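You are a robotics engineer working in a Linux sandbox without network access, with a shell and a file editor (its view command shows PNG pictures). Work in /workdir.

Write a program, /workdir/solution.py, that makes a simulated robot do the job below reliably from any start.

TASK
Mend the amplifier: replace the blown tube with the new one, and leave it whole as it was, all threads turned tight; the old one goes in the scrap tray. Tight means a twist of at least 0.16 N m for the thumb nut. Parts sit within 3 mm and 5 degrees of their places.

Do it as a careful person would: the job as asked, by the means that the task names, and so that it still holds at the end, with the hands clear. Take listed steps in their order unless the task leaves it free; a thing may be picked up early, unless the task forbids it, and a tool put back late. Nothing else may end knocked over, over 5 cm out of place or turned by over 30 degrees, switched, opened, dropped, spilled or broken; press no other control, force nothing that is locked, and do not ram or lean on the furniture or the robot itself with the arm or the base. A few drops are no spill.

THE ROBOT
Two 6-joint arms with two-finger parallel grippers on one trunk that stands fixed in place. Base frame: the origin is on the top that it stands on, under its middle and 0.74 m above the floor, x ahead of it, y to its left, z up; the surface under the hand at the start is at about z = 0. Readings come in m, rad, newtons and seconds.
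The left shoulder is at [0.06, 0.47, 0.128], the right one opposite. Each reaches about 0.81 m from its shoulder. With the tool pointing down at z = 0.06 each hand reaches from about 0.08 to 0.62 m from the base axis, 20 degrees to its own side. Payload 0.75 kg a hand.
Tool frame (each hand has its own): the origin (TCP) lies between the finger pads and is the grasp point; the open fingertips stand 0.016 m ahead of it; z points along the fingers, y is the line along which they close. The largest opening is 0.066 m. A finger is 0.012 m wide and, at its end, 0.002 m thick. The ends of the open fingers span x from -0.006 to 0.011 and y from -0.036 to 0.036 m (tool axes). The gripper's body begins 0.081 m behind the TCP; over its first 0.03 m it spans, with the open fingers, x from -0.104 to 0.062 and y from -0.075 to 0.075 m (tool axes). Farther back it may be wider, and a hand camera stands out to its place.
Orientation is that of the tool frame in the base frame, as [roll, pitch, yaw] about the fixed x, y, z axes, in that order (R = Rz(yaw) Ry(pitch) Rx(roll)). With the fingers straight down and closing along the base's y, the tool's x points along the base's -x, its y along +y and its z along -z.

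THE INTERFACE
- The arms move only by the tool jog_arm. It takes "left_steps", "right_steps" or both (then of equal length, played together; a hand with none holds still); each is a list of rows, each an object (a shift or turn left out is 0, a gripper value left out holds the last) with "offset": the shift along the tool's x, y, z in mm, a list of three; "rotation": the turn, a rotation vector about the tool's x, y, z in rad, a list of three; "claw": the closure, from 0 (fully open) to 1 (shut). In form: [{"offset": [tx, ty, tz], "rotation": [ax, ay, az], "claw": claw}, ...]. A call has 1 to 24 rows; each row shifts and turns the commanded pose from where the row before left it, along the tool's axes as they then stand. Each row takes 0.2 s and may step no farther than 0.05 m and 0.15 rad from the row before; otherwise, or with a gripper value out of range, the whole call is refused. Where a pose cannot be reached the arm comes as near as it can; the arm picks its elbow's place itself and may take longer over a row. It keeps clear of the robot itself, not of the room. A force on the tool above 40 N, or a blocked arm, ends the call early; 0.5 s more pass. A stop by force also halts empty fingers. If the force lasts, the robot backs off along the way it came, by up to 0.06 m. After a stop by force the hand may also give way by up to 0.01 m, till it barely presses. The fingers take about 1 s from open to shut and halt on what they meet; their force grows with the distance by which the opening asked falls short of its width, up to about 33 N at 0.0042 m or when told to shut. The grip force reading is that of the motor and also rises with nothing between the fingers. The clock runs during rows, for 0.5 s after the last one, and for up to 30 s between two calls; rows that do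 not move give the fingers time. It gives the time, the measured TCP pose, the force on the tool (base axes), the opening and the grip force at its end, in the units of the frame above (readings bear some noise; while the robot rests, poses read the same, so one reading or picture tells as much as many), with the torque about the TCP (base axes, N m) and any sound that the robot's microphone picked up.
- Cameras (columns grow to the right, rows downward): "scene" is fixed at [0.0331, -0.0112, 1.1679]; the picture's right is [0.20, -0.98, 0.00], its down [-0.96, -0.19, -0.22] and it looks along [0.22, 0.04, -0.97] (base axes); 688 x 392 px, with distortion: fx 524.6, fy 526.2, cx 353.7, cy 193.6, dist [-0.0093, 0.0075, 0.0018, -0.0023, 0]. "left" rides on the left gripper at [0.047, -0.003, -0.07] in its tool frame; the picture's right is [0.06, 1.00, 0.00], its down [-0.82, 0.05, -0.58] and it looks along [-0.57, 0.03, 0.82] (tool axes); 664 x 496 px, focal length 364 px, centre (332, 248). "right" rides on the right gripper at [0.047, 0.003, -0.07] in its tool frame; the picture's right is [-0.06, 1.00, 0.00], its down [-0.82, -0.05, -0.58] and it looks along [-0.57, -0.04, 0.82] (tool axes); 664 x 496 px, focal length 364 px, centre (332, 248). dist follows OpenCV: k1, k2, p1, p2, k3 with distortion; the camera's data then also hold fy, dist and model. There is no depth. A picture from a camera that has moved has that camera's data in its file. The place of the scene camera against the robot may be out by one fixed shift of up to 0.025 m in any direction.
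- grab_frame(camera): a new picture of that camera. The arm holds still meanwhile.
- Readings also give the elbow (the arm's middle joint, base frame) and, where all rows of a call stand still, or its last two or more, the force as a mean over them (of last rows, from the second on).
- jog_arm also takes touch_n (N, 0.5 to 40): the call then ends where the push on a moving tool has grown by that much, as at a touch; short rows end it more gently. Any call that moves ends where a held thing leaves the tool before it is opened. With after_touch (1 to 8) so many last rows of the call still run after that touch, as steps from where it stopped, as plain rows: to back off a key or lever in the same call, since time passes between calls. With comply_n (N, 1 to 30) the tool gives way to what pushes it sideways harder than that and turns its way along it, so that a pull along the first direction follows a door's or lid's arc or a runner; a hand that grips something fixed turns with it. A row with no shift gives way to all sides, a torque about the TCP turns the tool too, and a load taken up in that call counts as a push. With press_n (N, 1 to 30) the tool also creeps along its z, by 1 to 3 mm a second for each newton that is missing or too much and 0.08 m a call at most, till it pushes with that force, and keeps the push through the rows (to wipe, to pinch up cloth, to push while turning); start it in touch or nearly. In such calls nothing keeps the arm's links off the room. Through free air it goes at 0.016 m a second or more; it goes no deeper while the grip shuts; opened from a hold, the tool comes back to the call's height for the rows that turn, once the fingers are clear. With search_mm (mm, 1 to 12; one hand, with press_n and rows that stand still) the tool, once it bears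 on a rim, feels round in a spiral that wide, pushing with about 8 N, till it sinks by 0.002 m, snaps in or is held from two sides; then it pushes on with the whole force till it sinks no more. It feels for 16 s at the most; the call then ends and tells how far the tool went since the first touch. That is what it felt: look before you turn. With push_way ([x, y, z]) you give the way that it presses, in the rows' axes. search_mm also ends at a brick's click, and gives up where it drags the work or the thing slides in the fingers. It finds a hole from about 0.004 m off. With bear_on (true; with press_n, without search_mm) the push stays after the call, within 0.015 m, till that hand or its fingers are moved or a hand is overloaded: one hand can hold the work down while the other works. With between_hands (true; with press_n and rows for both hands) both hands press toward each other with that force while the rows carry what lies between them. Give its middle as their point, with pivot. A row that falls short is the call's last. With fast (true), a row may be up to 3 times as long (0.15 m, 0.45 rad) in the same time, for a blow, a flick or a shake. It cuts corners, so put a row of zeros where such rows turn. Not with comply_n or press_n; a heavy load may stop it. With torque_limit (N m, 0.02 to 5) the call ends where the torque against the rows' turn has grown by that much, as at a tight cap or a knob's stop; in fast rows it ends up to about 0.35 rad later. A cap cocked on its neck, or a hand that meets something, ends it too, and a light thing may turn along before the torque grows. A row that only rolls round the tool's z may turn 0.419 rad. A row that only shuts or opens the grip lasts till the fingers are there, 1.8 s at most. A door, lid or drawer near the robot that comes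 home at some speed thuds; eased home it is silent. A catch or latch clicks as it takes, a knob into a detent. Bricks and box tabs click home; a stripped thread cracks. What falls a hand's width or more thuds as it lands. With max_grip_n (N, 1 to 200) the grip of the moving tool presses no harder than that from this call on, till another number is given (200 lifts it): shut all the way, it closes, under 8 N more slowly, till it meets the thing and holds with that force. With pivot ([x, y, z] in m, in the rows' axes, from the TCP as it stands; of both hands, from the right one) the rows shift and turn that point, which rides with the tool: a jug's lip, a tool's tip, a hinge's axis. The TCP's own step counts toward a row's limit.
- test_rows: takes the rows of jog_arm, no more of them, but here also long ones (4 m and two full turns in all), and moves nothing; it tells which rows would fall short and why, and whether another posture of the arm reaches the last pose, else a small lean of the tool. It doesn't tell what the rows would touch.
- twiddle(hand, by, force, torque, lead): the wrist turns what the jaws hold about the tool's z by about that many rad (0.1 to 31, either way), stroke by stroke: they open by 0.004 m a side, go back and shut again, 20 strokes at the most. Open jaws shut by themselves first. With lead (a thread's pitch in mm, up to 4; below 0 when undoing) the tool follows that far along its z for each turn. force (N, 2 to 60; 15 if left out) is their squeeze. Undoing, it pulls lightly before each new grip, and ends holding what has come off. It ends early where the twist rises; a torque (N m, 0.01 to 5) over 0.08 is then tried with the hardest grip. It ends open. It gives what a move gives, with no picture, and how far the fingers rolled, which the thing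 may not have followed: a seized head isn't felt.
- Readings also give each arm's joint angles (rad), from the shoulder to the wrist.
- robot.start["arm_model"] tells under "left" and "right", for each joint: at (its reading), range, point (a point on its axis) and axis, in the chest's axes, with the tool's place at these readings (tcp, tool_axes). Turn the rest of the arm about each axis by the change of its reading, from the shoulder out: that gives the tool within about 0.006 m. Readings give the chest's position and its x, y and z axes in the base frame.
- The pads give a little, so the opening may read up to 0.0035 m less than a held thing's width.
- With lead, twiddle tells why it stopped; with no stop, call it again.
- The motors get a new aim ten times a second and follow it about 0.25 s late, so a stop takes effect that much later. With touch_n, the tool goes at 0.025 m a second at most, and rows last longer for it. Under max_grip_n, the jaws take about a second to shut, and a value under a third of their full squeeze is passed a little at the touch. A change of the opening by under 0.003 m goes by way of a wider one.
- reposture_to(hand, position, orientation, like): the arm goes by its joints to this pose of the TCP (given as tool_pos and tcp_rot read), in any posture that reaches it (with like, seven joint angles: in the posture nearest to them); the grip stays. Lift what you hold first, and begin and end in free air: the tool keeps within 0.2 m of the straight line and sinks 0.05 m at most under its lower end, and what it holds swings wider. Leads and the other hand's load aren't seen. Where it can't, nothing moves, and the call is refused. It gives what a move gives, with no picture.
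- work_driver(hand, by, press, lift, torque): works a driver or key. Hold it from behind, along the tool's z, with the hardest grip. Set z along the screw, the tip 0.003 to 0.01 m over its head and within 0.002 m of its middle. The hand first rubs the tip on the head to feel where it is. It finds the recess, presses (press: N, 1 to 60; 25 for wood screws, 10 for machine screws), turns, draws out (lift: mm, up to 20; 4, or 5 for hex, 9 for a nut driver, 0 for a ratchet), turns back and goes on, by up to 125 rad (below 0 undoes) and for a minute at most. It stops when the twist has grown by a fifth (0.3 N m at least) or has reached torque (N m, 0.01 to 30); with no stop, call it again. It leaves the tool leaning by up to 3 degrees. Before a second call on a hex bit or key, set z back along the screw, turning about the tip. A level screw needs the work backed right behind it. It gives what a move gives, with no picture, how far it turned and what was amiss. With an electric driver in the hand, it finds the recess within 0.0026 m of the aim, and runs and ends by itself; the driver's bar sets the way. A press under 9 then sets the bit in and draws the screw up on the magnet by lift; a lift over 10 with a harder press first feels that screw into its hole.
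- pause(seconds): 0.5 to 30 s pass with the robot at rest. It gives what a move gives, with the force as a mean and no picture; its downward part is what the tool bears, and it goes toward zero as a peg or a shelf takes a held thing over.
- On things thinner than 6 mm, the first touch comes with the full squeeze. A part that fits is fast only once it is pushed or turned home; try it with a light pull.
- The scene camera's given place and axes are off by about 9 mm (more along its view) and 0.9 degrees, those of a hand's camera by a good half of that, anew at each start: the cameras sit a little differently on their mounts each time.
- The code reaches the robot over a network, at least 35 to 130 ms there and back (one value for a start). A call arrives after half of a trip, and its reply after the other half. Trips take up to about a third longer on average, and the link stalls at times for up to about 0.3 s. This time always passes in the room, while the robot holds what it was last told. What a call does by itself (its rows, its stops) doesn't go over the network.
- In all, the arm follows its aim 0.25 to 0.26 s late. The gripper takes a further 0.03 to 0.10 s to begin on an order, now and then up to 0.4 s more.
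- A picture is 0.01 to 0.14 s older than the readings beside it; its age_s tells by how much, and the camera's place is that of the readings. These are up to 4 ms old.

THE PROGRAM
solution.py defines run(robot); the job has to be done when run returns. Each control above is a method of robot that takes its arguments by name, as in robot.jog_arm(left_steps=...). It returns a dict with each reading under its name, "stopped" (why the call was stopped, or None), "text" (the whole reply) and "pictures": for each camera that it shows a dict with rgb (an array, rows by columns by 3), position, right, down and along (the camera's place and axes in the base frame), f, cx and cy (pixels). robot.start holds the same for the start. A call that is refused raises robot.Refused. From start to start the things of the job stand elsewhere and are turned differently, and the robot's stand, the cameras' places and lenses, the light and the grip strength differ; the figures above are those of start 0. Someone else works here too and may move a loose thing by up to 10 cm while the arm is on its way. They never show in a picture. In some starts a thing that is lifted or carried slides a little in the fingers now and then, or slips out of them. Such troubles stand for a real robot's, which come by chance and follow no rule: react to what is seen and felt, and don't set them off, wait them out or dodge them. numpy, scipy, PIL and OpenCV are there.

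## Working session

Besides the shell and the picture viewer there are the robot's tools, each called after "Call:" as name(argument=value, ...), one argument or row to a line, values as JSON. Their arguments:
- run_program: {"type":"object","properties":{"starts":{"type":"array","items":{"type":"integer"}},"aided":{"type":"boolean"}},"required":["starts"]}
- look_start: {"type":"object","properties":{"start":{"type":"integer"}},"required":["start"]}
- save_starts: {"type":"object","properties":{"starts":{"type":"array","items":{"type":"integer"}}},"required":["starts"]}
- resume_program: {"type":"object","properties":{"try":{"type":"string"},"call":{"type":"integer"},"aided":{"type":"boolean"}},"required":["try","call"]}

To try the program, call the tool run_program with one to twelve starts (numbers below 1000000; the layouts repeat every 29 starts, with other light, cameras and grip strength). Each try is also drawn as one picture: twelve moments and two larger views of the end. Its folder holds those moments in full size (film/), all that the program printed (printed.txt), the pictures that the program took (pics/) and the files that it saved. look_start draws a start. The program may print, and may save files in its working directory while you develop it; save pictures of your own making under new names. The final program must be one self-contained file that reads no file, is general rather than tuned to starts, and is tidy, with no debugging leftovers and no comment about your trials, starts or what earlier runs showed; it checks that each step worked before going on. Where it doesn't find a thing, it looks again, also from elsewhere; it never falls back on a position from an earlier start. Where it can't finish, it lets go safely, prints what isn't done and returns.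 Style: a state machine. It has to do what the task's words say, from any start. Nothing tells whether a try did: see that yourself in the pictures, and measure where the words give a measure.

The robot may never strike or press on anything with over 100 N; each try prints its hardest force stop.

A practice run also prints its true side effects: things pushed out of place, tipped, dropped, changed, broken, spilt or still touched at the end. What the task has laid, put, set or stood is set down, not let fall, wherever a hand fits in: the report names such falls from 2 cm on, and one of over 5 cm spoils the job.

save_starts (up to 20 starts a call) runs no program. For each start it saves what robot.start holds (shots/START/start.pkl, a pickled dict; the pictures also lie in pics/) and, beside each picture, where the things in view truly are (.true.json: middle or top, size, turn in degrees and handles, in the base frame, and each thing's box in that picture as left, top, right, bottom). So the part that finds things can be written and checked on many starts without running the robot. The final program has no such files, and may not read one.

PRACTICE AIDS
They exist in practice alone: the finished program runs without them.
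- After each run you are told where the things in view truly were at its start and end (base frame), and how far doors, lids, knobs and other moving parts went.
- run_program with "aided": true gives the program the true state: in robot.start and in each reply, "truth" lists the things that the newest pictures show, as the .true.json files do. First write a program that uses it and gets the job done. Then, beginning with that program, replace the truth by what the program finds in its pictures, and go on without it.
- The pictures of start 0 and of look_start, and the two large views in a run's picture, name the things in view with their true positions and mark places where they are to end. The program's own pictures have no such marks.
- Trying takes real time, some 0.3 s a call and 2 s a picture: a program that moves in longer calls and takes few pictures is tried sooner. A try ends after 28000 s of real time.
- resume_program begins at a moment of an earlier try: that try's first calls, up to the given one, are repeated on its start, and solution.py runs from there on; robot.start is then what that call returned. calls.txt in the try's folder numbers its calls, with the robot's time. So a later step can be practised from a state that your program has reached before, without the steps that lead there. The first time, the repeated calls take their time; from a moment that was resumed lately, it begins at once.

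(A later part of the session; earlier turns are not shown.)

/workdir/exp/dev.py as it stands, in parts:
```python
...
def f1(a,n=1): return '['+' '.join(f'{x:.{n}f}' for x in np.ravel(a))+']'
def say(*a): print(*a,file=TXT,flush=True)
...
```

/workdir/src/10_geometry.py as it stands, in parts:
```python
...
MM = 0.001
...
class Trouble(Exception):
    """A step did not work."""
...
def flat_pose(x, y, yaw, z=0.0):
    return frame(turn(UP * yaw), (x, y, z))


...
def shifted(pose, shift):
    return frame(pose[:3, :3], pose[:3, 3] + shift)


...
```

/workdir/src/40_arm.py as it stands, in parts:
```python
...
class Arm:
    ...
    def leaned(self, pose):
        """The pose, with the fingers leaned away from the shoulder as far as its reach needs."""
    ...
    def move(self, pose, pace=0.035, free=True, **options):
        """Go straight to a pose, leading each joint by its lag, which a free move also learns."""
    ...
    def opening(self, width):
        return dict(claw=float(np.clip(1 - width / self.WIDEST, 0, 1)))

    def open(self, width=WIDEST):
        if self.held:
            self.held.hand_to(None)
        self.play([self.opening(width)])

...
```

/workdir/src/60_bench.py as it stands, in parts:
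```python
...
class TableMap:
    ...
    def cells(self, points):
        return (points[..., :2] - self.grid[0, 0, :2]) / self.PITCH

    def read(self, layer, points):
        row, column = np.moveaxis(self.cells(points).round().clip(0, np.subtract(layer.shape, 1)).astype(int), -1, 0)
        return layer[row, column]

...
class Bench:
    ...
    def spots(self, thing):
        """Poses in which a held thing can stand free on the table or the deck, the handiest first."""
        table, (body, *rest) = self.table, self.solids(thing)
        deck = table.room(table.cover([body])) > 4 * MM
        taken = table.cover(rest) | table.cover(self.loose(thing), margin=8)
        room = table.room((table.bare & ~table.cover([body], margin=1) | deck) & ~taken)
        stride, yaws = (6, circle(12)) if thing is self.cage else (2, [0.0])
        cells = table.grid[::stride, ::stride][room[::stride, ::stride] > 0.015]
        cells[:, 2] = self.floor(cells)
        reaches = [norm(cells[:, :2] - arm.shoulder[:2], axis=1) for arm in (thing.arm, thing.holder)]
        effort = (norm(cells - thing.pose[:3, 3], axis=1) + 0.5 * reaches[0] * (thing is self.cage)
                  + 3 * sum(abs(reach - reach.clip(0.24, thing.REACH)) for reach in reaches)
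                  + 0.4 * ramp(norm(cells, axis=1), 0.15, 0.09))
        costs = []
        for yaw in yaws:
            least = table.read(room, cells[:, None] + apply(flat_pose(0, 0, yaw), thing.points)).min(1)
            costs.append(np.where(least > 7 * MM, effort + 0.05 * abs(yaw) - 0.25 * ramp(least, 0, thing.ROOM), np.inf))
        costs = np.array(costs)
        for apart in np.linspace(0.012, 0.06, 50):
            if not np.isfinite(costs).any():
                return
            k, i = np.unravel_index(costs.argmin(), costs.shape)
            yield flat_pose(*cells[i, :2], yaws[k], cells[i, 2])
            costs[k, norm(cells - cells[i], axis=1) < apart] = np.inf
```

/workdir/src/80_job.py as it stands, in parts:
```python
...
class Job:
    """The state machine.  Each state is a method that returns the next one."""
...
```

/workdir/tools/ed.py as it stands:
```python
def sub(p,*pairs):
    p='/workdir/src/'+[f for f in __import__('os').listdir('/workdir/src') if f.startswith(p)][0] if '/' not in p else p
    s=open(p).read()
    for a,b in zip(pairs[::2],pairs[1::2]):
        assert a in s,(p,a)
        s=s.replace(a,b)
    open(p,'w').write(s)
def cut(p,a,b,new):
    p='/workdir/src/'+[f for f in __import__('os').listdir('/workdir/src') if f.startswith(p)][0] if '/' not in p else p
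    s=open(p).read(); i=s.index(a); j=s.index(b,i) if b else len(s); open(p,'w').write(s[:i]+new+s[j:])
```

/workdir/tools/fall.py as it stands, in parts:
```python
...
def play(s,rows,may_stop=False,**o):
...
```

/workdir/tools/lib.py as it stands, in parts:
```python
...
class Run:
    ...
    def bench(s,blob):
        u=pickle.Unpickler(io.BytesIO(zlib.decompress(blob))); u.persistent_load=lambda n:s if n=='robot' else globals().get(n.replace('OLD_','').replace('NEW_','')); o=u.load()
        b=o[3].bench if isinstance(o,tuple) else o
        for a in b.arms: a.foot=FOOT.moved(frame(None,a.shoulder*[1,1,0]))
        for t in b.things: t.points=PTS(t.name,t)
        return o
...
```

```bash
cd /workdir && cat > /tmp/e9.py <<'E'
exec(open('/workdir/tools/ed.py').read())
sub('60',"""        for apart in np.linspace(0.012, 0.06, 50):
            if not np.isfinite(costs).any():
                return
            k, i = np.unravel_index(costs.argmin(), costs.shape)
            yield flat_pose(*cells[i, :2], yaws[k], cells[i, 2])
            costs[k, norm(cells - cells[i], axis=1) < apart] = np.inf
""","""        while np.isfinite(costs).any():
            k, i = np.unravel_index(costs.argmin(), costs.shape)
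            yield flat_pose(*cells[i, :2], yaws[k], cells[i, 2])
            costs[k, norm(cells - cells[i], axis=1) < apart] = np.inf
            apart = min(apart + 1 * MM, 0.05)
""","        costs = np.array(costs)\n","        costs, apart = np.array(costs), 0.012\n")
E
python3 /tmp/e9.py && tools/build && export OMP_NUM_THREADS=1; (python3 tools/fall.py nut 20 21 -v) 2>&1 | tail & python3 tools/fall.py nut 119 120 -v 2>&1 | tail; wait; ls exp; cat tools/mock2
```

```text
ok 3 20 L20 r amp[-33, -162, 8] tilt180 dir56 <r[212, -346, 18] t0 h-115 >r[280, -370, 18] t0 h-90 <r[280, -376, 14] t42 h-90 >r[75, -181, 23] t48 h-120 <r[67, -194, 23] t48 h60 >r[70, -189, 17] t42 h-120 12s
ok 3 119 L3 r amp[-10, -167, 8] tilt180 dir-39 <r[189, -305, 17] t20 h-75 >r[237, -268, 75] t20 h-75 <r[238, -270, 72] t42 h-75 >r[-145, 46, 23] t48 h60 <l[-137, 59, 23] t48 h-120 >l[-153, 53, 17] t42 h135 18s
base.py
common.py
dev.py
drop.py
e1.py
e10.py
e11.py
e12.py
e13.py
e14.py
e2.py
e3.py
e4.py
e5.py
e6.py
e7.py
e8.py
e9.py
probe.py
#!/bin/bash
cd /workdir; OMP_NUM_THREADS=1 python3 tools/mock.py $(seq 0 13) "$@" > /tmp/m1 2>&1 &  OMP_NUM_THREADS=1 python3 tools/mock.py $(seq 14 28) "$@" > /tmp/m2 2>&1; wait; cat /tmp/m1 /tmp/m2 | sed 's/, /,/g' | cut -c1-300
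```

```bash
cd /workdir && cat > exp/dropnut.py <<'E'
def PREP(job):
    rng=np.random.default_rng(int(abs(sum(job.robot.start['pictures']['scene']['position']))*1e4)+SALT); b=job.bench
    todo=list(b.nuts); _sa=Job.set_aside
    def set_aside(s):
        th=s.thing
        if th in todo:
            todo.remove(th); arm=th.holder; side=np.sign(th.seat[1,3])
            d=np.array([rng.uniform(-.03,.04),side*rng.uniform(.015,.04),rng.uniform(.005,.02)])
            say('!!! INJECT drop',th.name,f1(d/MM))
            try: arm.move(arm.leaned(shifted(arm.pose,d)),0.012)
            except Trouble: pass
            s.robot.jog_arm(**{arm.side+'_steps':[arm.opening(arm.width+0.006),{},{}]})
            arm.play([dict(claw=1.0),{}])
            raise Trouble('injected, but still held')
        return _sa(s)
    Job.set_aside=set_aside
def STOP(job): return all(n.parked for n in job.bench.nuts)
E
tools/build -x "SALT=0
$(cat exp/dropnut.py)"
```

```text
(no output)
```

Call:
run_program(
  starts=[400,401,402,403,404,405,406,407,408,409,410,411],
  aided=true,
)

```text
start 400: the program ran to its end; ended at 951 s after 543 calls; force stops 0; side effects: none; picture: runs/033_start400/film.png
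truly, at the start (base frame, m): tube cage middle [0.247, -0.18, 0.123], turned -90.0 degrees; rectifier tube middle [0.247, -0.236, 0.102], turned -90.0 degrees; new tube middle [0.122, 0.033, 0.043], turned 84.0 degrees; thumb nut middle [0.247, -0.054, 0.068], turned -90.0 degrees; thumb nut middle [0.247, -0.306, 0.068], turned -90.0 degrees; blown tube middle [0.247, -0.18, 0.102], turned -90.0 degrees; scrap tray inside top [0.342, 0.055, 0.004], turned -90.0 degrees; tuner washer middle [0.288, 0.445, 0.016], turned 90.0 degrees; tuner nut middle [0.326, 0.445, 0.012], turned 90.0 degrees; tuner washer middle [0.288, 0.405, 0.016], turned 90.0 degrees; peg board middle [0.307, 0.465, 0.01], turned -90.0 degrees; tuner nut middle [0.326, 0.405, 0.012], turned 90.0 degrees; bass neck middle [0.417, 0.466, 0.016], turned -90.0 degrees; bass tuner middle [0.315, 0.587, 0.027], turned -90.0 degrees; tube amplifier middle [0.281, -0.18, 0.062], turned -90.0 degrees; bass tuner middle [0.315, 0.641, 0.027], turned -90.0 degrees
truly, at the end (base frame, m): tube cage middle [0.12, -0.187, 0.065], turned -90.0 degrees; rectifier tube middle [0.247, -0.236, 0.102], turned -90.0 degrees; new tube middle [0.122, 0.033, 0.043], turned 84.0 degrees; thumb nut middle [0.336, 0.21, 0.012], turned 47.0 degrees; thumb nut middle [0.292, -0.381, 0.008], turned -88.0 degrees; blown tube middle [0.247, -0.18, 0.102], turned -90.0 degrees; scrap tray inside top [0.342, 0.057, 0.004], turned -90.0 degrees; tuner washer middle [0.288, 0.445, 0.016], turned 90.0 degrees; tuner washer middle [0.288, 0.405, 0.016], turned 90.0 degrees; peg board middle [0.307, 0.465, 0.01], turned -90.0 degrees; tuner nut middle [0.326, 0.445, 0.012], turned 90.0 degrees; tuner nut middle [0.326,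 0.405, 0.012], turned 90.0 degrees; bass tuner middle [0.315, 0.587, 0.027], turned -90.0 degrees; bass tuner middle [0.315, 0.641, 0.027], turned -90.0 degrees; bass neck middle [0.418, 0.468, 0.016], turned -90.0 degrees; bass tuner middle [0.315, 0.695, 0.027], turned -90.0 degrees
Stopped because the step pick keeps failing.
Not done: taking off the left thumb nut.
Not done: scrapping the blown tube.
Not done: fitting the new tube.
Not done: fitting the cage.
Not done: fitting the right thumb nut.
Not done: fitting the left thumb nut.

start 401: the program ran to its end; ended at 922 s after 544 calls; force stops 1, the hardest at 46 N; side effects: none; picture: runs/033_start401/film.png
truly, at the start (base frame, m): tube cage middle [0.147, -0.08, 0.123], turned -90.0 degrees; rectifier tube middle [0.147, -0.136, 0.102], turned -90.0 degrees; new tube middle [0.06, 0.226, 0.043], turned -28.0 degrees; thumb nut middle [0.147, 0.046, 0.068], turned -90.0 degrees; thumb nut middle [0.147, -0.206, 0.068], turned -90.0 degrees; blown tube middle [0.147, -0.08, 0.102], turned -90.0 degrees; scrap tray inside top [0.242, 0.155, 0.004], turned -90.0 degrees; amplifier leaflet middle [0.445, 0.001, 0.133], turned -85.0 degrees; tube amplifier middle [0.181, -0.08, 0.062], turned -90.0 degrees; scrap tray middle [0.242, 0.155, 0.016], turned -90.0 degrees; tube rest middle [0.097, 0.145, 0.01], turned -90.0 degrees
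truly, at the end (base frame, m): tube cage middle [0.041, -0.205, 0.065], turned -91.0 degrees; rectifier tube middle [0.147, -0.136, 0.103], turned -90.0 degrees; new tube middle [0.06, 0.226, 0.043], turned -28.0 degrees; thumb nut middle [0.22, 0.046, 0.066], turned 23.0 degrees; thumb nut middle [-0.054, -0.228, 0.012], turned 149.0 degrees; blown tube middle [0.147, -0.08, 0.103], turned -90.0 degrees; scrap tray inside top [0.242, 0.156, 0.004], turned -91.0 degrees; bass neck middle [0.317, 0.566, 0.016], turned -90.0 degrees; silver pole piece middle [0.185, -0.666, 0.017], turned 90.0 degrees; bass neck leaflet middle [0.491, 0.56, 0.133], turned -90.0 degrees; pole holder middle [0.167, -0.73, 0.007], turned -90.0 degrees; cream bobbin middle [0.272, -0.74, 0.007], turned -90.0 degrees; black bobbin middle [0.332, -0.74, 0.007], turned -90.0 degrees; scrap tray middle [0.242, 0.156, 0.016], turned -91.0 degrees; tube rest middle [0.097, 0.145, 0.01], turned -90.0 degrees
Stopped because the step pick keeps failing.
Not done: taking off the right thumb nut.
Not done: scrapping the blown tube.
Not done: fitting the new tube.
Not done: fitting the cage.
Not done: fitting the right thumb nut.
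Not done: fitting the left thumb nut.

start 402: the program ran to its end; ended at 814 s after 392 calls; force stops 0; side effects: none; picture: runs/033_start402/film.png
truly, at the start (base frame, m): tube cage middle [0.247, -0.08, 0.123], turned -90.0 degrees; rectifier tube middle [0.247, -0.136, 0.102], turned -90.0 degrees; new tube middle [0.097, 0.175, 0.043], turned 110.0 degrees; thumb nut middle [0.247, 0.046, 0.068], turned -90.0 degrees; thumb nut middle [0.247, -0.206, 0.068], turned -90.0 degrees; blown tube middle [0.247, -0.08, 0.102], turned -90.0 degrees; scrap tray inside top [0.342, 0.155, 0.004], turned -90.0 degrees; tube amplifier middle [0.281, -0.08, 0.062], turned -90.0 degrees; tuner washer middle [0.288, 0.505, 0.016], turned 90.0 degrees; tuner nut middle [0.326, 0.505, 0.012], turned 90.0 degrees; tuner washer middle [0.288, 0.545, 0.016], turned 90.0 degrees; tuner nut middle [0.326, 0.545, 0.012], turned 90.0 degrees; peg board middle [0.307, 0.565, 0.01], turned -90.0 degrees; bass neck middle [0.417, 0.566, 0.016], turned -90.0 degrees; amplifier leaflet middle [0.571, -0.147, 0.133], turned -92.0 degrees; bass tuner middle [0.315, 0.687, 0.027], turned -90.0 degrees
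truly, at the end (base frame, m): tube cage middle [0.247, -0.08, 0.123], turned -90.0 degrees; rectifier tube middle [0.247, -0.136, 0.102], turned -90.0 degrees; new tube middle [0.097, 0.175, 0.043], turned 110.0 degrees; thumb nut middle [0.3, 0.258, 0.008], turned 157.0 degrees; thumb nut middle [0.266, -0.356, 0.012], turned 60.0 degrees; blown tube middle [0.247, -0.08, 0.102], turned -90.0 degrees; scrap tray inside top [0.347, 0.152, 0.004], turned -92.0 degrees; tuner nut middle [0.326, 0.505, 0.012], turned 90.0 degrees; peg board middle [0.307, 0.565, 0.01], turned -90.0 degrees; gold pole piece middle [0.249, -0.666, 0.017], turned 90.0 degrees; silver pole piece middle [0.285, -0.666, 0.017], turned 90.0 degrees; bass neck middle [0.417, 0.566, 0.016], turned -90.0 degrees; pole holder middle [0.267, -0.73, 0.007], turned -90.0 degrees; cream bobbin middle [0.372, -0.74, 0.007], turned -90.0 degrees; tube rest middle [0.197, 0.145, 0.01], turned -90.0 degrees; bass neck leaflet middle [0.59, 0.56, 0.133], turned -90.0 degrees
Stopped because the step pick keeps failing.
Not done: taking off the right thumb nut.
Not done: taking off the cage.
Not done: scrapping the blown tube.
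Not done: fitting the new tube.
Not done: fitting the right thumb nut.
Not done: fitting the left thumb nut.

start 403: the program ran to its end; ended at 567 s after 275 calls; force stops 0; side effects: none; picture: runs/033_start403/film.png
truly, at the start (base frame, m): tube cage middle [0.197, -0.18, 0.123], turned -90.0 degrees; rectifier tube middle [0.197, -0.236, 0.102], turned -90.0 degrees; new tube middle [0.287, 0.162, 0.043], turned 55.0 degrees; thumb nut middle [0.197, -0.054, 0.068], turned -90.0 degrees; thumb nut middle [0.197, -0.306, 0.068], turned -90.0 degrees; blown tube middle [0.197, -0.18, 0.102], turned -90.0 degrees; scrap tray inside top [0.292, 0.055, 0.004], turned -90.0 degrees; tuner nut middle [0.276, 0.445, 0.012], turned 90.0 degrees; tuner washer middle [0.238, 0.445, 0.016], turned 90.0 degrees; tube amplifier middle [0.231, -0.18, 0.062], turned -90.0 degrees; amplifier leaflet middle [0.486, -0.228, 0.133], turned -92.0 degrees; bass neck middle [0.367, 0.466, 0.016], turned -90.0 degrees; tuner nut middle [0.276, 0.405, 0.012], turned 90.0 degrees; tuner washer middle [0.238, 0.405, 0.016], turned 90.0 degrees; peg board middle [0.257, 0.465, 0.01], turned -90.0 degrees; bass neck leaflet middle [0.541, 0.46, 0.133], turned -90.0 degrees
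truly, at the end (base frame, m): tube cage middle [0.197, -0.18, 0.123], turned -90.0 degrees; rectifier tube middle [0.197, -0.236, 0.102], turned -90.0 degrees; new tube middle [0.287, 0.162, 0.043], turned 55.0 degrees; thumb nut middle [0.204, 0.186, 0.008], turned -50.0 degrees; thumb nut middle [0.279, -0.308, 0.066], turned -78.0 degrees; blown tube middle [0.197, -0.18, 0.102], turned -90.0 degrees; scrap tray inside top [0.292, 0.06, 0.004], turned -90.0 degrees; tube amplifier middle [0.23, -0.18, 0.062], turned -90.0 degrees; amplifier leaflet middle [0.486, -0.228, 0.133], turned -92.0 degrees; tuner washer middle [0.238, 0.445, 0.016], turned 90.0 degrees; tuner washer middle [0.238, 0.405, 0.016], turned 90.0 degrees; tuner nut middle [0.276, 0.445, 0.012], turned 90.0 degrees; peg board middle [0.257, 0.465, 0.01], turned -90.0 degrees; tuner nut middle [0.276, 0.405, 0.012], turned 90.0 degrees; bass tuner middle [0.265, 0.587, 0.027], turned -90.0 degrees; bass neck middle [0.367, 0.466, 0.016], turned -90.0 degrees

start 404: the program ran to its end; ended at 636 s after 334 calls; force stops 0; side effects: none; picture: runs/033_start404/film.png
truly, at the start (base frame, m): tube cage middle [0.247, -0.08, 0.123], turned -90.0 degrees; rectifier tube middle [0.247, -0.136, 0.102], turned -90.0 degrees; new tube middle [0.112, 0.212, 0.016], turned 154.0 degrees; thumb nut middle [0.247, 0.046, 0.068], turned -90.0 degrees; thumb nut middle [0.247, -0.206, 0.068], turned -90.0 degrees; blown tube middle [0.247, -0.08, 0.102], turned -90.0 degrees; scrap tray inside top [0.342, 0.155, 0.004], turned -90.0 degrees; tube amplifier middle [0.281, -0.08, 0.062], turned -90.0 degrees; tuner washer middle [0.288, 0.505, 0.016], turned 90.0 degrees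; tuner nut middle [0.326, 0.505, 0.012], turned 90.0 degrees; tuner washer middle [0.288, 0.545, 0.016], turned 90.0 degrees; tuner nut middle [0.326, 0.545, 0.012], turned 90.0 degrees; peg board middle [0.307, 0.565, 0.01], turned -90.0 degrees; bass neck middle [0.417, 0.566, 0.016], turned -90.0 degrees; amplifier leaflet middle [0.563, -0.121, 0.133], turned -94.0 degrees; bass neck leaflet middle [0.59, 0.56, 0.133], turned -90.0 degrees
truly, at the end (base frame, m): tube cage middle [0.247, -0.08, 0.123], turned -90.0 degrees; rectifier tube middle [0.247, -0.136, 0.102], turned -90.0 degrees; new tube middle [0.112, 0.212, 0.016], turned 154.0 degrees; thumb nut middle [0.29, 0.035, 0.066], turned 159.0 degrees; thumb nut middle [0.213, -0.281, 0.008], turned 172.0 degrees; blown tube middle [0.247, -0.08, 0.102], turned -90.0 degrees; scrap tray inside top [0.342, 0.157, 0.004], turned -91.0 degrees; tube amplifier middle [0.281, -0.08, 0.062], turned -90.0 degrees; peg board middle [0.307, 0.565, 0.01], turned -90.0 degrees; bass neck middle [0.417, 0.566, 0.016], turned -90.0 degrees; bass tuner middle [0.315, 0.687, 0.027], turned -90.0 degrees; amplifier leaflet middle [0.563, -0.121, 0.133], turned -94.0 degrees; bass tuner middle [0.315, 0.741, 0.027], turned -90.0 degrees; tube rest middle [0.098, 0.098, 0.01], turned -111.0 degrees; bass neck leaflet middle [0.59, 0.56, 0.133], turned -90.0 degrees; bass tuner middle [0.315, 0.795, 0.027], turned -90.0 degrees

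start 405: the program ran to its end; ended at 751 s after 381 calls; force stops 0; side effects: amp rest was pushed out of place; picture: runs/033_start405/film.png
truly, at the start (base frame, m): tube cage middle [0.247, -0.08, 0.123], turned -90.0 degrees; rectifier tube middle [0.247, -0.136, 0.102], turned -90.0 degrees; new tube middle [0.039, 0.163, 0.043], turned 93.0 degrees; thumb nut middle [0.247, 0.046, 0.068], turned -90.0 degrees; thumb nut middle [0.247, -0.206, 0.068], turned -90.0 degrees; blown tube middle [0.247, -0.08, 0.102], turned -90.0 degrees; scrap tray inside top [0.342, 0.155, 0.004], turned -90.0 degrees; tube amplifier middle [0.281, -0.08, 0.062], turned -90.0 degrees; tube rest middle [0.197, 0.145, 0.01], turned -90.0 degrees; scrap tray middle [0.342, 0.155, 0.016], turned -90.0 degrees; amplifier leaflet middle [0.545, -0.175, 0.133], turned -87.0 degrees
truly, at the end (base frame, m): tube cage middle [0.118, -0.176, 0.065], turned -90.0 degrees; rectifier tube middle [0.247, -0.136, 0.102], turned -90.0 degrees; new tube middle [0.039, 0.163, 0.043], turned 93.0 degrees; thumb nut middle [0.18, 0.242, 0.008], turned 171.0 degrees; thumb nut middle [0.278, -0.315, 0.008], turned 112.0 degrees; blown tube middle [0.247, -0.08, 0.102], turned -90.0 degrees; tube rest middle [0.222, 0.176, 0.01], turned -134.0 degrees; scrap tray middle [0.342, 0.155, 0.016], turned -90.0 degrees; tuner washer middle [0.288, 0.505, 0.016], turned 90.0 degrees; tuner nut middle [0.326, 0.505, 0.012], turned 90.0 degrees; gold pole piece middle [0.249, -0.666, 0.017], turned 90.0 degrees; tuner washer middle [0.288, 0.545, 0.016], turned 90.0 degrees; silver pole piece middle [0.285, -0.666, 0.017], turned 90.0 degrees; tube amplifier middle [0.281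, -0.08, 0.062], turned -90.0 degrees; tuner nut middle [0.326, 0.545, 0.012], turned 90.0 degrees; peg board middle [0.307, 0.565, 0.01], turned -90.0 degrees

start 406: the program ran to its end; ended at 2582 s after 1101 calls; force stops 0; side effects: none; picture: runs/033_start406/film.png
truly, at the start (base frame, m): tube cage middle [0.297, -0.13, 0.123], turned -90.0 degrees; new tube middle [0.092, 0.037, 0.043], turned -19.0 degrees; thumb nut middle [0.297, -0.004, 0.068], turned -90.0 degrees; thumb nut middle [0.297, -0.256, 0.068], turned -90.0 degrees; scrap tray inside top [0.392, 0.105, 0.004], turned -90.0 degrees; tube amplifier middle [0.331, -0.13, 0.062], turned -90.0 degrees; tuner washer middle [0.338, 0.455, 0.016], turned 90.0 degrees; tuner washer middle [0.338, 0.495, 0.016], turned 90.0 degrees; tuner nut middle [0.376, 0.455, 0.012], turned 90.0 degrees; tuner nut middle [0.376, 0.495, 0.012], turned 90.0 degrees; peg board middle [0.357, 0.515, 0.01], turned -90.0 degrees; bass tuner middle [0.365, 0.637, 0.027], turned -90.0 degrees; bass neck middle [0.467, 0.516, 0.016], turned -90.0 degrees; bass tuner middle [0.365, 0.691, 0.027], turned -90.0 degrees; bass neck leaflet middle [0.641, 0.51, 0.133], turned -90.0 degrees; amplifier leaflet middle [0.624, -0.275, 0.133], turned -89.0 degrees
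truly, at the end (base frame, m): tube cage middle [0.297, -0.13, 0.123], turned -90.0 degrees; new tube middle [0.092, 0.037, 0.043], turned -19.0 degrees; thumb nut middle [0.364, -0.001, 0.066], turned 96.0 degrees; scrap tray inside top [0.392, 0.105, 0.004], turned -90.0 degrees; tuner washer middle [0.338, 0.455, 0.016], turned 90.0 degrees; tuner washer middle [0.338, 0.495, 0.016], turned 90.0 degrees; peg board middle [0.357, 0.515, 0.01], turned -90.0 degrees; tuner nut middle [0.376, 0.455, 0.012], turned 90.0 degrees; tuner nut middle [0.376, 0.495, 0.012], turned 90.0 degrees; gold pole piece middle [0.299, -0.716, 0.017], turned 90.0 degrees; bass neck middle [0.467, 0.516, 0.016], turned -90.0 degrees; silver pole piece middle [0.335, -0.716, 0.017], turned 90.0 degrees; bass tuner middle [0.365, 0.745, 0.027], turned -90.0 degrees; pole holder middle [0.317, -0.78, 0.007], turned -90.0 degrees; tube amplifier middle [0.331, -0.13, 0.062], turned -90.0 degrees
Stopped because the step recover keeps failing.
Not done: taking off the right thumb nut.
Not done: taking off the cage.
Not done: scrapping the blown tube.
Not done: fitting the new tube.
Not done: fitting the right thumb nut.
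Not done: fitting the left thumb nut.

start 407: the program ran to its end; ended at 461 s after 224 calls; force stops 0; side effects: none; picture: runs/033_start407/film.png
truly, at the start (base frame, m): tube cage middle [0.247, -0.08, 0.123], turned -90.0 degrees; rectifier tube middle [0.247, -0.136, 0.102], turned -90.0 degrees; new tube middle [0.081, 0.067, 0.043], turned 156.0 degrees; thumb nut middle [0.247, 0.046, 0.068], turned -90.0 degrees; thumb nut middle [0.247, -0.206, 0.068], turned -90.0 degrees; blown tube middle [0.247, -0.08, 0.102], turned -90.0 degrees; scrap tray inside top [0.342, 0.155, 0.004], turned -90.0 degrees; tube amplifier middle [0.281, -0.08, 0.062], turned -90.0 degrees; tuner washer middle [0.288, 0.505, 0.016], turned 90.0 degrees; tuner nut middle [0.326, 0.505, 0.012], turned 90.0 degrees; tuner washer middle [0.288, 0.545, 0.016], turned 90.0 degrees; tuner nut middle [0.326, 0.545, 0.012], turned 90.0 degrees; peg board middle [0.307, 0.565, 0.01], turned -90.0 degrees; amplifier leaflet middle [0.526, -0.144, 0.133], turned -100.0 degrees; bass neck middle [0.417, 0.566, 0.016], turned -90.0 degrees; bass tuner middle [0.315, 0.687, 0.027], turned -90.0 degrees
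truly, at the end (base frame, m): tube cage middle [0.247, -0.08, 0.123], turned -90.0 degrees; rectifier tube middle [0.247, -0.136, 0.102], turned -90.0 degrees; new tube middle [0.081, 0.067, 0.043], turned 156.0 degrees; thumb nut middle [0.314, 0.048, 0.066], turned -32.0 degrees; thumb nut middle [0.153, -0.221, 0.008], turned 23.0 degrees; blown tube middle [0.247, -0.08, 0.102], turned -90.0 degrees; scrap tray inside top [0.342, 0.155, 0.004], turned -90.0 degrees; tube amplifier middle [0.281, -0.08, 0.062], turned -90.0 degrees; tuner washer middle [0.288, 0.505, 0.016], turned 90.0 degrees; tuner washer middle [0.288, 0.545, 0.016], turned 90.0 degrees; tuner nut middle [0.326, 0.505, 0.012], turned 90.0 degrees; tuner nut middle [0.326, 0.545, 0.012], turned 90.0 degrees; peg board middle [0.307, 0.565, 0.01], turned -90.0 degrees; bass neck middle [0.417, 0.566, 0.016], turned -90.0 degrees; bass tuner middle [0.315, 0.687, 0.027], turned -90.0 degrees; tube rest middle [0.197, 0.145, 0.01], turned -90.0 degrees

start 408: the program ran to its end; ended at 597 s after 309 calls; force stops 0; side effects: none; picture: runs/033_start408/film.png
truly, at the start (base frame, m): tube cage middle [0.247, -0.08, 0.123], turned -90.0 degrees; rectifier tube middle [0.247, -0.136, 0.102], turned -90.0 degrees; new tube middle [0.111, 0.224, 0.043], turned 0.0 degrees; thumb nut middle [0.247, 0.046, 0.068], turned -90.0 degrees; thumb nut middle [0.247, -0.206, 0.068], turned -90.0 degrees; blown tube middle [0.247, -0.08, 0.102], turned -90.0 degrees; scrap tray inside top [0.342, 0.155, 0.004], turned -90.0 degrees; tube amplifier middle [0.281, -0.08, 0.062], turned -90.0 degrees; tuner washer middle [0.288, 0.505, 0.016], turned 90.0 degrees; tuner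 nut middle [0.326, 0.505, 0.012], turned 90.0 degrees; tuner washer middle [0.288, 0.545, 0.016], turned 90.0 degrees; tuner nut middle [0.326, 0.545, 0.012], turned 90.0 degrees; peg board middle [0.307, 0.565, 0.01], turned -90.0 degrees; bass neck middle [0.417, 0.566, 0.016], turned -90.0 degrees; amplifier leaflet middle [0.542, -0.081, 0.133], turned -94.0 degrees; bass tuner middle [0.315, 0.687, 0.027], turned -90.0 degrees
truly, at the end (base frame, m): tube cage middle [0.247, -0.08, 0.123], turned -90.0 degrees; rectifier tube middle [0.247, -0.136, 0.102], turned -90.0 degrees; new tube middle [0.111, 0.224, 0.043], turned 0.0 degrees; thumb nut middle [0.263, 0.238, 0.008], turned 83.0 degrees; thumb nut middle [0.184, -0.239, 0.008], turned 22.0 degrees; blown tube middle [0.247, -0.08, 0.102], turned -90.0 degrees; scrap tray inside top [0.343, 0.161, 0.004], turned -93.0 degrees; tube amplifier middle [0.281, -0.08, 0.062], turned -90.0 degrees; peg board middle [0.307, 0.565, 0.01], turned -90.0 degrees; bass neck middle [0.417, 0.566, 0.016], turned -90.0 degrees; bass tuner middle [0.315, 0.687, 0.027], turned -90.0 degrees; amplifier leaflet middle [0.542, -0.081, 0.133], turned -94.0 degrees; tube rest middle [0.197, 0.145, 0.01], turned -90.0 degrees; bass tuner middle [0.315, 0.741, 0.027], turned -90.0 degrees; bass neck leaflet middle [0.59, 0.56, 0.133], turned -90.0 degrees; scrap tray middle [0.343, 0.161, 0.016], turned -93.0 degrees

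start 409: the program ran to its end; ended at 828 s after 421 calls; force stops 0; side effects: none; picture: runs/033_start409/film.png
truly, at the start (base frame, m): tube cage middle [0.197, -0.13, 0.123], turned -90.0 degrees; rectifier tube middle [0.197, -0.186, 0.102], turned -90.0 degrees; new tube middle [0.069, -0.143, 0.043], turned -70.0 degrees; thumb nut middle [0.197, -0.004, 0.068], turned -90.0 degrees; thumb nut middle [0.197, -0.256, 0.068], turned -90.0 degrees; blown tube middle [0.197, -0.13, 0.102], turned -90.0 degrees; scrap tray inside top [0.292, 0.105, 0.004], turned -90.0 degrees; tuner nut middle [0.276, 0.455, 0.012], turned 90.0 degrees; tuner nut middle [0.276, 0.495, 0.012], turned 90.0 degrees; bass neck middle [0.367, 0.516, 0.016], turned -90.0 degrees; peg board middle [0.257, 0.515, 0.01], turned -90.0 degrees; bass neck leaflet middle [0.541, 0.51, 0.133], turned -90.0 degrees; bass tuner middle [0.265, 0.637, 0.027], turned -90.0 degrees; tube amplifier middle [0.231, -0.13, 0.062], turned -90.0 degrees; bass tuner middle [0.265, 0.691, 0.027], turned -90.0 degrees; bass tuner middle [0.265, 0.745, 0.027], turned -90.0 degrees
truly, at the end (base frame, m): tube cage middle [-0.072, -0.226, 0.065], turned -89.0 degrees; rectifier tube middle [0.197, -0.186, 0.102], turned -90.0 degrees; new tube middle [0.069, -0.143, 0.043], turned -70.0 degrees; thumb nut middle [0.233, -0.039, 0.066], turned 99.0 degrees; thumb nut middle [0.237, -0.258, 0.066], turned -157.0 degrees; blown tube middle [0.197, -0.13, 0.102], turned -90.0 degrees; scrap tray inside top [0.296, 0.136, 0.004], turned -90.0 degrees; tube amplifier middle [0.231, -0.13, 0.062], turned -90.0 degrees; tube rest middle [0.147, 0.095, 0.01], turned -90.0 degrees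; scrap tray middle [0.296, 0.136, 0.016], turned -90.0 degrees; amplifier leaflet middle [0.498, -0.087, 0.133], turned -88.0 degrees; silver pole piece middle [0.235, -0.716, 0.017], turned 90.0 degrees; gold pole piece middle [0.199, -0.716, 0.017], turned 90.0 degrees; pole holder middle [0.217, -0.78, 0.007], turned -90.0 degrees; cream bobbin middle [0.322, -0.79, 0.007], turned -90.0 degrees; black bobbin middle [0.382, -0.79, 0.007], turned -90.0 degrees

start 410: the program ran to its end; ended at 616 s after 317 calls; force stops 0; side effects: none; picture: runs/033_start410/film.png
truly, at the start (base frame, m): tube cage middle [0.247, -0.08, 0.123], turned -90.0 degrees; rectifier tube middle [0.247, -0.136, 0.102], turned -90.0 degrees; new tube middle [0.091, 0.033, 0.016], turned -6.0 degrees; thumb nut middle [0.247, 0.046, 0.068], turned -90.0 degrees; thumb nut middle [0.247, -0.206, 0.068], turned -90.0 degrees; blown tube middle [0.247, -0.08, 0.102], turned -90.0 degrees; scrap tray inside top [0.342, 0.155, 0.004], turned -90.0 degrees; tuner washer middle [0.288, 0.505, 0.016], turned 90.0 degrees; tube amplifier middle [0.281, -0.08, 0.062], turned -90.0 degrees; tuner nut middle [0.326, 0.505, 0.012], turned 90.0 degrees; tuner washer middle [0.288, 0.545, 0.016], turned 90.0 degrees; tuner nut middle [0.326, 0.545, 0.012], turned 90.0 degrees; peg board middle [0.307, 0.565, 0.01], turned -90.0 degrees; bass neck middle [0.417, 0.566, 0.016], turned -90.0 degrees; bass neck leaflet middle [0.59, 0.56, 0.133], turned -90.0 degrees; amplifier leaflet middle [0.53, -0.051, 0.133], turned -88.0 degrees
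truly, at the end (base frame, m): tube cage middle [0.114, -0.237, 0.065], turned -60.0 degrees; rectifier tube middle [0.247, -0.136, 0.102], turned -90.0 degrees; new tube middle [0.091, 0.033, 0.016], turned -6.0 degrees; thumb nut middle [0.192, 0.199, 0.008], turned 111.0 degrees; thumb nut middle [0.268, -0.313, 0.008], turned -67.0 degrees; blown tube middle [0.247, -0.08, 0.102], turned -90.0 degrees; scrap tray inside top [0.342, 0.155, 0.004], turned -90.0 degrees; tube rest middle [0.11, 0.133, 0.01], turned -96.0 degrees; scrap tray middle [0.342, 0.155, 0.016], turned -90.0 degrees; tube amplifier middle [0.281, -0.08, 0.062], turned -90.0 degrees; gold pole piece middle [0.249, -0.666, 0.017], turned 90.0 degrees; silver pole piece middle [0.285, -0.666, 0.017], turned 90.0 degrees; pole holder middle [0.267, -0.73, 0.007], turned -90.0 degrees; peg board middle [0.307, 0.565, 0.01], turned -90.0 degrees; amplifier leaflet middle [0.53, -0.051, 0.133], turned -88.0 degrees

start 411: the program ran to its end; ended at 607 s after 297 calls; force stops 0; side effects: none; picture: runs/033_start411/film.png
truly, at the start (base frame, m): tube cage middle [0.297, -0.23, 0.123], turned -90.0 degrees; rectifier tube middle [0.297, -0.286, 0.102], turned -90.0 degrees; new tube middle [0.031, -0.108, 0.043], turned 119.0 degrees; thumb nut middle [0.297, -0.104, 0.068], turned -90.0 degrees; thumb nut middle [0.297, -0.356, 0.068], turned -90.0 degrees; blown tube middle [0.297, -0.23, 0.102], turned -90.0 degrees; scrap tray inside top [0.392, 0.005, 0.004], turned -90.0 degrees; tube amplifier middle [0.331, -0.23, 0.062], turned -90.0 degrees; tuner washer middle [0.338, 0.395, 0.016], turned 90.0 degrees; bass tuner middle [0.365, 0.537, 0.027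], turned -90.0 degrees; peg board middle [0.357, 0.415, 0.01], turned -90.0 degrees; tuner nut middle [0.376, 0.395, 0.012], turned 90.0 degrees; tuner washer middle [0.338, 0.355, 0.016], turned 90.0 degrees; bass tuner middle [0.365, 0.591, 0.027], turned -90.0 degrees; tuner nut middle [0.376, 0.355, 0.012], turned 90.0 degrees; bass neck middle [0.467, 0.416, 0.016], turned -90.0 degrees
truly, at the end (base frame, m): tube cage middle [0.298, -0.23, 0.123], turned -90.0 degrees; rectifier tube middle [0.297, -0.286, 0.102], turned -90.0 degrees; new tube middle [0.031, -0.108, 0.043], turned 119.0 degrees; thumb nut middle [0.243, 0.055, 0.008], turned -36.0 degrees; thumb nut middle [0.115, -0.206, 0.008], turned 69.0 degrees; scrap tray inside top [0.392, 0.005, 0.004], turned -90.0 degrees; tube amplifier middle [0.331, -0.23, 0.062], turned -90.0 degrees; tube rest middle [0.251, -0.01, 0.01], turned -89.0 degrees; tuner washer middle [0.338, 0.395, 0.016], turned 90.0 degrees; bass tuner middle [0.365, 0.537, 0.027], turned -90.0 degrees; tuner washer middle [0.338, 0.355, 0.016], turned 90.0 degrees; peg board middle [0.357, 0.415, 0.01], turned -90.0 degrees; tuner nut middle [0.376, 0.395, 0.012], turned 90.0 degrees; bass tuner middle [0.365, 0.591, 0.027], turned -90.0 degrees; tuner nut middle [0.376, 0.355, 0.012], turned 90.0 degrees; scrap tray middle [0.392, 0.005, 0.016], turned -90.0 degrees
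```

```bash
cd /workdir; tools/odd '033*' | cut -c1-520; cat tools/show
```

```text
400 | undo.lx3#21 set_aside.lx12#59 recover.lx3#62 find.lx2#66 pick.lx15#80 undo.rx3#133 set_aside.rx2#169 find.rx1#176 | !!#59set_aside.l(rop left thumb nut [6.4 22.2 6.6]) !!#59set_aside.l(the left thumb nut left the fingers) FAIL#69l FAIL#73l !!#129pick.l(no hand can get at the left thumb nut) !!#169set_aside.r(rop right thumb nut [29.3 -34.9 16.0]) +5 | noalign 0
401 | undo.lx3#21 set_aside.lx2#58 find.lx1#65 undo.rx3#110 set_aside.rx13#144 recover.rx2#147 find.rx2#151 pick.rx15#159 pick.cx4#209 find.cx2#214 | !!#58set_aside.l(rop left thumb nut [36.3 38.1 12.8]) !!#58set_aside.l(the left thumb nut left the fingers) FAIL#68l !!#144set_aside.r(rop right thumb nut [32.4 -29.2 7.9]) !!#144set_aside.r(the right thumb nut left the fingers) FAIL#154r +5 | noalign 0
402 | undo.lx3#21 set_aside.lx5#59 recover.lx2#62 find.lx2#66 pick.lx3#75 undo.rx3#174 set_aside.rx2#212 find.rx14#219 pick.rx15#231 | !!#59set_aside.l(rop left thumb nut [17.9 16.0 8.1]) !!#59set_aside.l(the left thumb nut left the fingers) FAIL#69l !!#116set_aside.l(the left hand has met something) FAIL#145l !!#212set_aside.r(rop right thumb nut [-14.8 -24.2 8.8]) +9 | noalign 0
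403 | undo.lx3#21 set_aside.lx5#60 recover.lx2#63 find.lx3#67 pick.lx7#72 undo.rx3#203 set_aside.rx2#236 find.rx1#243 | !!#60set_aside.l(rop left thumb nut [-9.1 38.7 9.0]) !!#60set_aside.l(the left thumb nut left the fingers) FAIL#110l FAIL#131l !!#125set_aside.l(the left thumb nut cannot be made out in the hand) FAIL#137l +2 | noalign 0
404 | undo.lx3#21 set_aside.lx6#60 recover.lx2#63 find.lx2#67 pick.lx5#72 undo.rx3#228 set_aside.rx3#263 find.rx1#270 pick.rx2#279 | !!#60set_aside.l(rop left thumb nut [34.6 23.3 18.5]) !!#60set_aside.l(the left thumb nut left the fingers) !!#149set_aside.l(the left thumb nut left the fingers) FAIL#158l !!#263set_aside.r(rop right thumb nut [3.8 -32.1 14.2]) !!#263set_aside.r(the right thumb nut left the fingers) +1 | noalign 0
405 | undo.lx3#23 set_aside.lx4#60 recover.lx6#63 find.lx3#67 pick.lx9#87 undo.rx3#102 set_aside.rx2#138 find.rx1#145 | !!#60set_aside.l(rop left thumb nut [24.2 34.8 13.3]) !!#60set_aside.l(the left thumb nut left the fingers) FAIL#70l FAIL#72l FAIL#76l FAIL#79l +11 | noalign 0
406 | undo.lx3#21 set_aside.lx2#60 find.lx1#67 undo.rx3#104 recover.rx15#142 find.rx14#146 | !!#60set_aside.l(rop left thumb nut [16.0 34.4 5.4]) !!#60set_aside.l(the left thumb nut left the fingers) FAIL#70l !!#139set_aside.r(rop right thumb nut [-25.6 -30.1 16.9]) !!#139set_aside.r(the right thumb nut left the fingers) FAIL#149r +394 | noalign 0
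407 | undo.lx3#21 set_aside.lx2#58 find.lx1#65 undo.rx3#100 set_aside.rx4#136 find.rx1#143 pick.rx3#148 | !!#58set_aside.l(rop left thumb nut [16.2 15.3 15.3]) !!#58set_aside.l(the left thumb nut left the fingers) !!#136set_aside.r(rop right thumb nut [17.6 -32.3 17.7]) !!#136set_aside.r(the right thumb nut left the fingers)  | noalign 0
408 | undo.lx3#21 set_aside.lx4#57 find.lx1#64 pick.lx4#69 undo.rx3#161 set_aside.rx4#197 find.rx2#204 pick.rx3#213 | !!#57set_aside.l(rop left thumb nut [28.5 21.7 19.0]) !!#57set_aside.l(the left thumb nut left the fingers) !!#197set_aside.r(rop right thumb nut [8.6 -26.8 17.0]) !!#197set_aside.r(the right thumb nut left the fingers) FAIL#207r FAIL#236r +1 | noalign 0
409 | undo.lx3#21 set_aside.lx6#57 recover.lx5#60 find.lx2#64 pick.lx9#72 undo.rx3#89 set_aside.rx2#126 find.rx1#133 | !!#57set_aside.l(rop left thumb nut [37.6 32.3 16.6]) !!#57set_aside.l(the left thumb nut left the fingers) FAIL#67l !!#72pick.l(the left hand has met something) !!#126set_aside.r(rop right thumb nut [17.9 -26.7 12.3]) !!#126set_aside.r(the right thumb nut left the fingers) +7 | noalign 0
410 | undo.lx3#21 set_aside.lx5#57 recover.lx2#60 find.lx2#64 pick.lx5#69 undo.rx3#99 set_aside.rx2#137 find.rx2#144 pick.rx2#153 | !!#57set_aside.l(rop left thumb nut [9.7 26.5 15.5]) !!#57set_aside.l(the left thumb nut left the fingers) !!#95pick.l(no hand can get at the left thumb nut) !!#137set_aside.r(rop right thumb nut [-27.9 -27.4 14.2]) !!#137set_aside.r(the right thumb nut left the fingers) FAIL#147r +3 | noalign 0
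411 | undo.lx5#21 set_aside.lx4#77 find.lx2#84 pick.lx3#92 undo.rx3#185 set_aside.rx3#223 find.rx1#230 pick.rx2#235 | !!#77set_aside.l(rop left thumb nut [13.8 19.1 16.5]) !!#77set_aside.l(the left thumb nut left the fingers) FAIL#87l FAIL#151l !!#223set_aside.r(rop right thumb nut [-21.1 -33.3 8.6]) !!#223set_aside.r(the right thumb nut left the fingers)  | noalign 0
#!/bin/bash
# show [RUN] : compact dev log
cat ${1:-$(/workdir/tools/last)}/dev.txt | cut -c1-400 | sed "s/'thumb nut', //g; s/max_grip_n/g/; s/push_way=[^]]*]//; s/ jog / /; s/look\/look //; s/ ([0-9.]*s)//; s/score //; s/; the commanded pose.*//; s/the [a-z]* tool went since the first touch/went/"
```

```bash
cd /workdir && cat > tools/story <<'E'
#!/bin/bash
# story RUNglob FROM TO : states, troubles and looks only
/workdir/tools/seg "$1" $2 $3 | grep -E '===|!!!|locate|gauge|g=200|heard' | sed 's/ nut//; s/ yaw [-0-9.]*//g; s/ d[0-9.]*mm [0-9.]*deg//; s/ n[0-9]* of[0-9]*//; s/TRUE-est/T-e/; s/  */ /g; s/\.[0-9]\([] ]\)/\1/g' | awk '/^===/{printf "\n%s %s:", $2,$3; next}{printf " |%s", $0}' | sed 's/|#[0-9]* \(locate\|gauge\) \(left\|right\):/|\1/g; s/ ok//g' ; echo
E
chmod +x tools/story; tools/story '033*400' 59 330 | cut -c1-600
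```

```text
#59 set_aside: |!!! INJECT drop left [6 22 6] |!!! TROUBLE the left left the fingers
#62 recover:
#66 find: |locate FAIL f41 0.15/0.09  |locate FAIL f44 0.70/0.38  |locate f54 1.00/0.50 [129 164 12][2 -89] T-e[0 2 -4] tilt 180 |locate f60 0.97/0.78 [123 167 14][-165 -71] T-e[-0 0 0] tilt 180 |locate f69 0.66/0.49 [127 171 -1][0 -0] T-e[-4 -4 2] tilt 180
#80 pick: |locate f77 0.91/0.77 [123 167 14][-179 -11] T-e[-0 -0 1] tilt 180 |locate f86 0.66/0.48 [127 171 -1][0 -0] T-e[-4 -4 1] tilt 180 |locate f94 0.96/0.85 [124 167 13][-164 71] T-e[-1 -0 1] tilt 180
#90 find: |locate f101 0.91/0.70 [124 166 14][-14 -179] T-e[-1 0 1] tilt 180 |locate f103 0.86/0.30 [125 169 14][122 -132] T-e[-2 -2 1] tilt 180
#95 pick: |locate f105 0.89/0.70 [124 166 14][12 -179] T-e[-1 0 1] tilt 180 |locate f107 0.87/0.39 [125 168 14][-125 -129] T-e[-2 -1 1] tilt 180 |locate f109 0.96/0.85 [124 167 13][-137 115] T-e[-1 -0 2] tilt 180 |#107 t268 l 2 g=200 | [373 -15 15][0 -0] hd 75 F[0 -1 0] Tz-0.01 w22.7 |gauge f111 0.91/0.61 [124 171 35][-179 6] T-e[-1 -1 1] tilt 180
#110 set_aside: |gauge f114 0.85/0.65 [220 264 44][134 118] T-e[-2 -1 2] tilt 179 |gauge f116 1.00/0.86 [220 263 21][-69 165] T-e[-1 -1 2] tilt 179 |locate f118 0.97/0.87 [219 263 12][-69 165] T-e[-1 -1 2] tilt 180
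#129 pick: |!!! TROUBLE no hand can get at the left
#129 recover:
#133 undo_nut: |locate f121 0.93/0.71 [-0 -125 59][-0 0] T-e[0 -0 1] tilt 0 |#140 t320 r 11 g=200 | [247 -312 81][15 -1] hd 177 F[5 4 0] Tz-0.06 w23.5
#141 undo_nut: |locate f123 0.85/0.55 [-0 -126 59][-0 0] T-e[0 -0 0] tilt 0
#152 undo_nut: |locate f125 0.96/0.59 [-0 -125 62][0 0] T-e[0 -0 0] tilt 0
#160 lift_nut: |locate f127 0.90/0.61 [-0 -126 65][-0 0] T-e[0 0 -0] tilt 0 |#164 t399 r 2 g=200 | [244 -312 88][15 -0] hd 88 F[0 1 0] Tz0.02 w22.4 |gauge f129 1.00/0.58 [-2 -126 77][0 -0] T-e[0 0 0] tilt 2
#169 set_aside: |!!! INJECT drop right [29 -34 16] |!!! TROUBLE the right left the fingers
#172 recover:
#176 find: |locate FAIL f132 0.09/0.00  |locate FAIL f140 0.90/0.50  |locate f148 0.97/0.50 [-53 -189 5][40 -23] T-e[-2 -1 -2] tilt 0 |locate f151 0.98/0.84 [-59 -195 -0][-0 -0] T-e[0 -0 1] tilt 0 |locate f158 0.96/0.84 [-58 -196 0][0 0] T-e[-0 0 0] tilt 0
#189 pick: |locate f160 0.95/0.85 [-58 -197 -0][0 0] T-e[-0 1 1] tilt 0 |locate f162 0.96/0.88 [-59 -196 0][-0 0] T-e[0 0 0] tilt 0 |locate f164 0.97/0.62 [-59 -196 -0][-0 -0] T-e[0 0 0] tilt 0 |#202 t460 r 2 g=200 | [187 -379 21][4 14] hd 162 F[-0 -0 1] Tz0.04 w23.2 |gauge f166 1.00/0.86 [-57 -196 27][-0 -0] T-e[0 -0 0] tilt 0
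#205 set_aside: |gauge f169 1.00/0.87 [45 -202 30][0 0] T-e[0 -0 0] tilt 0 |gauge f171 1.00/0.87 [46 -201 7][-0 -0] T-e[-0 0 0] tilt 0 |locate f173 0.93/0.88 [44 -200 -0][-0 -0] T-e[0 -0 0] tilt 0
#218 pick: |#222 locate cage: f175 0.97/0.86 [-0 -0 58][-0 0] T-e[0 -0 -0] tilt 0 |#225 t491 r 2 g=200 | [247 -182 178][-0 0] hd 89 F[0 0 1] Tz-0.02 w6.2 |#228 gauge cage: f177 1.00/0.78 [0 0 168][-0 -0] T-e[-0 -0 -0] tilt 0
#228 set_aside: |#232 gauge cage: f180 1.00/0.85 [-124 -8 31][0 -0] T-e[-0 -0 0] tilt 1 |#234 gauge cage: f182 1.00/0.85 [-126 -8 8][0 0] T-e[-0 -0 -0] tilt 0 |#242 locate cage: f184 1.00/0.92 [-126 -7 -0][-0 0] T-e[-0 0 0] tilt 0
#242 pick: |locate f186 0.95/0.80 [219 264 14][-88 -156] T-e[-1 -2 1] tilt 180 |locate f188 0.97/0.80 [218 263 14][-81 -160] T-e[-0 -1 1] tilt 180 |locate f190 0.98/0.78 [217 262 14][-130 123] T-e[0 -0 1] tilt 180 |#256 t539 l 2 g=200 | [465 84 17][-19 -5] hd 104 F[-2 2 2] Tz-0.02 w23.8 |gauge f192 0.96/0.48 [215 263 32][-157 -84] T-e[0 -0 1] tilt 179
#259 set_aside: |gauge f195 0.98/0.52 [204 273 44][-32 176] T-e[-0 -1 1] tilt 179 |gauge f197 1.00/0.73 [206 275 23][-83 158] T-e[-0 -1 2] tilt 179 |locate f199 1.00/0.84 [207 271 14][-158 84] T-e[0 -1 1] tilt 180
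#276 pick: |locate f201 1.00/0.76 [207 271 13][-172 -49] T-e[0 -1 1] tilt 180 |#282 t575 l 2 g=200 | [457 94 16][-20 -0] hd 90 F[-1 -1 1] Tz-0.06 w22.4 |gauge f203 1.00/0.40 [207 271 33][-178 19] T-e[1 -0 1] tilt 179
#285 set_aside: |gauge f206 1.00/0.47 [216 261 48][134 118] T-e[-0 -0 2] tilt 180 |gauge f208 1.00/0.72 [215 260 24][-60 169] T-e[0 -0 1] tilt 180 |locate f210 1.00/0.77 [220 257 14][-164 -73] T-e[-1 -2 3] tilt 179
#300 pick: |!!! TROUBLE no hand can get at the left
#300 recover:
#304 pick: |locate f213 0.93/0.79 [222 256 14][24 -178] T-e[-3 -1 2] tilt 179 |locate f215 0.87/0.47 [221 255 16][101 -148] T-e[-2 -0 0] tilt 179 |locate f217 1.00/0.81 [221 255 15][26 178] T-e[-2 -0 2] tilt 179 |#319 t631 l 2 g=200 | [463 74 16][-10 -17] hd 148 F[-0 1 0] Tz0.00 w23.5 |gauge f219 0.70/0.33 [219 257 38][-124 -127] T-e[0 -0 1] tilt 180
#322 set_aside: |gauge f232 0.66/0.49 [206 271 41][88 135] T-e[1 -0 3] tilt 179 |gauge f239 0.89/0.49 [213 269 23][-82 -142] T-e[0 -0 1] tilt 162 |gauge f241 0.87/0.41 [209 269 19][31 175] T-e[0 -0 1] tilt 179
```

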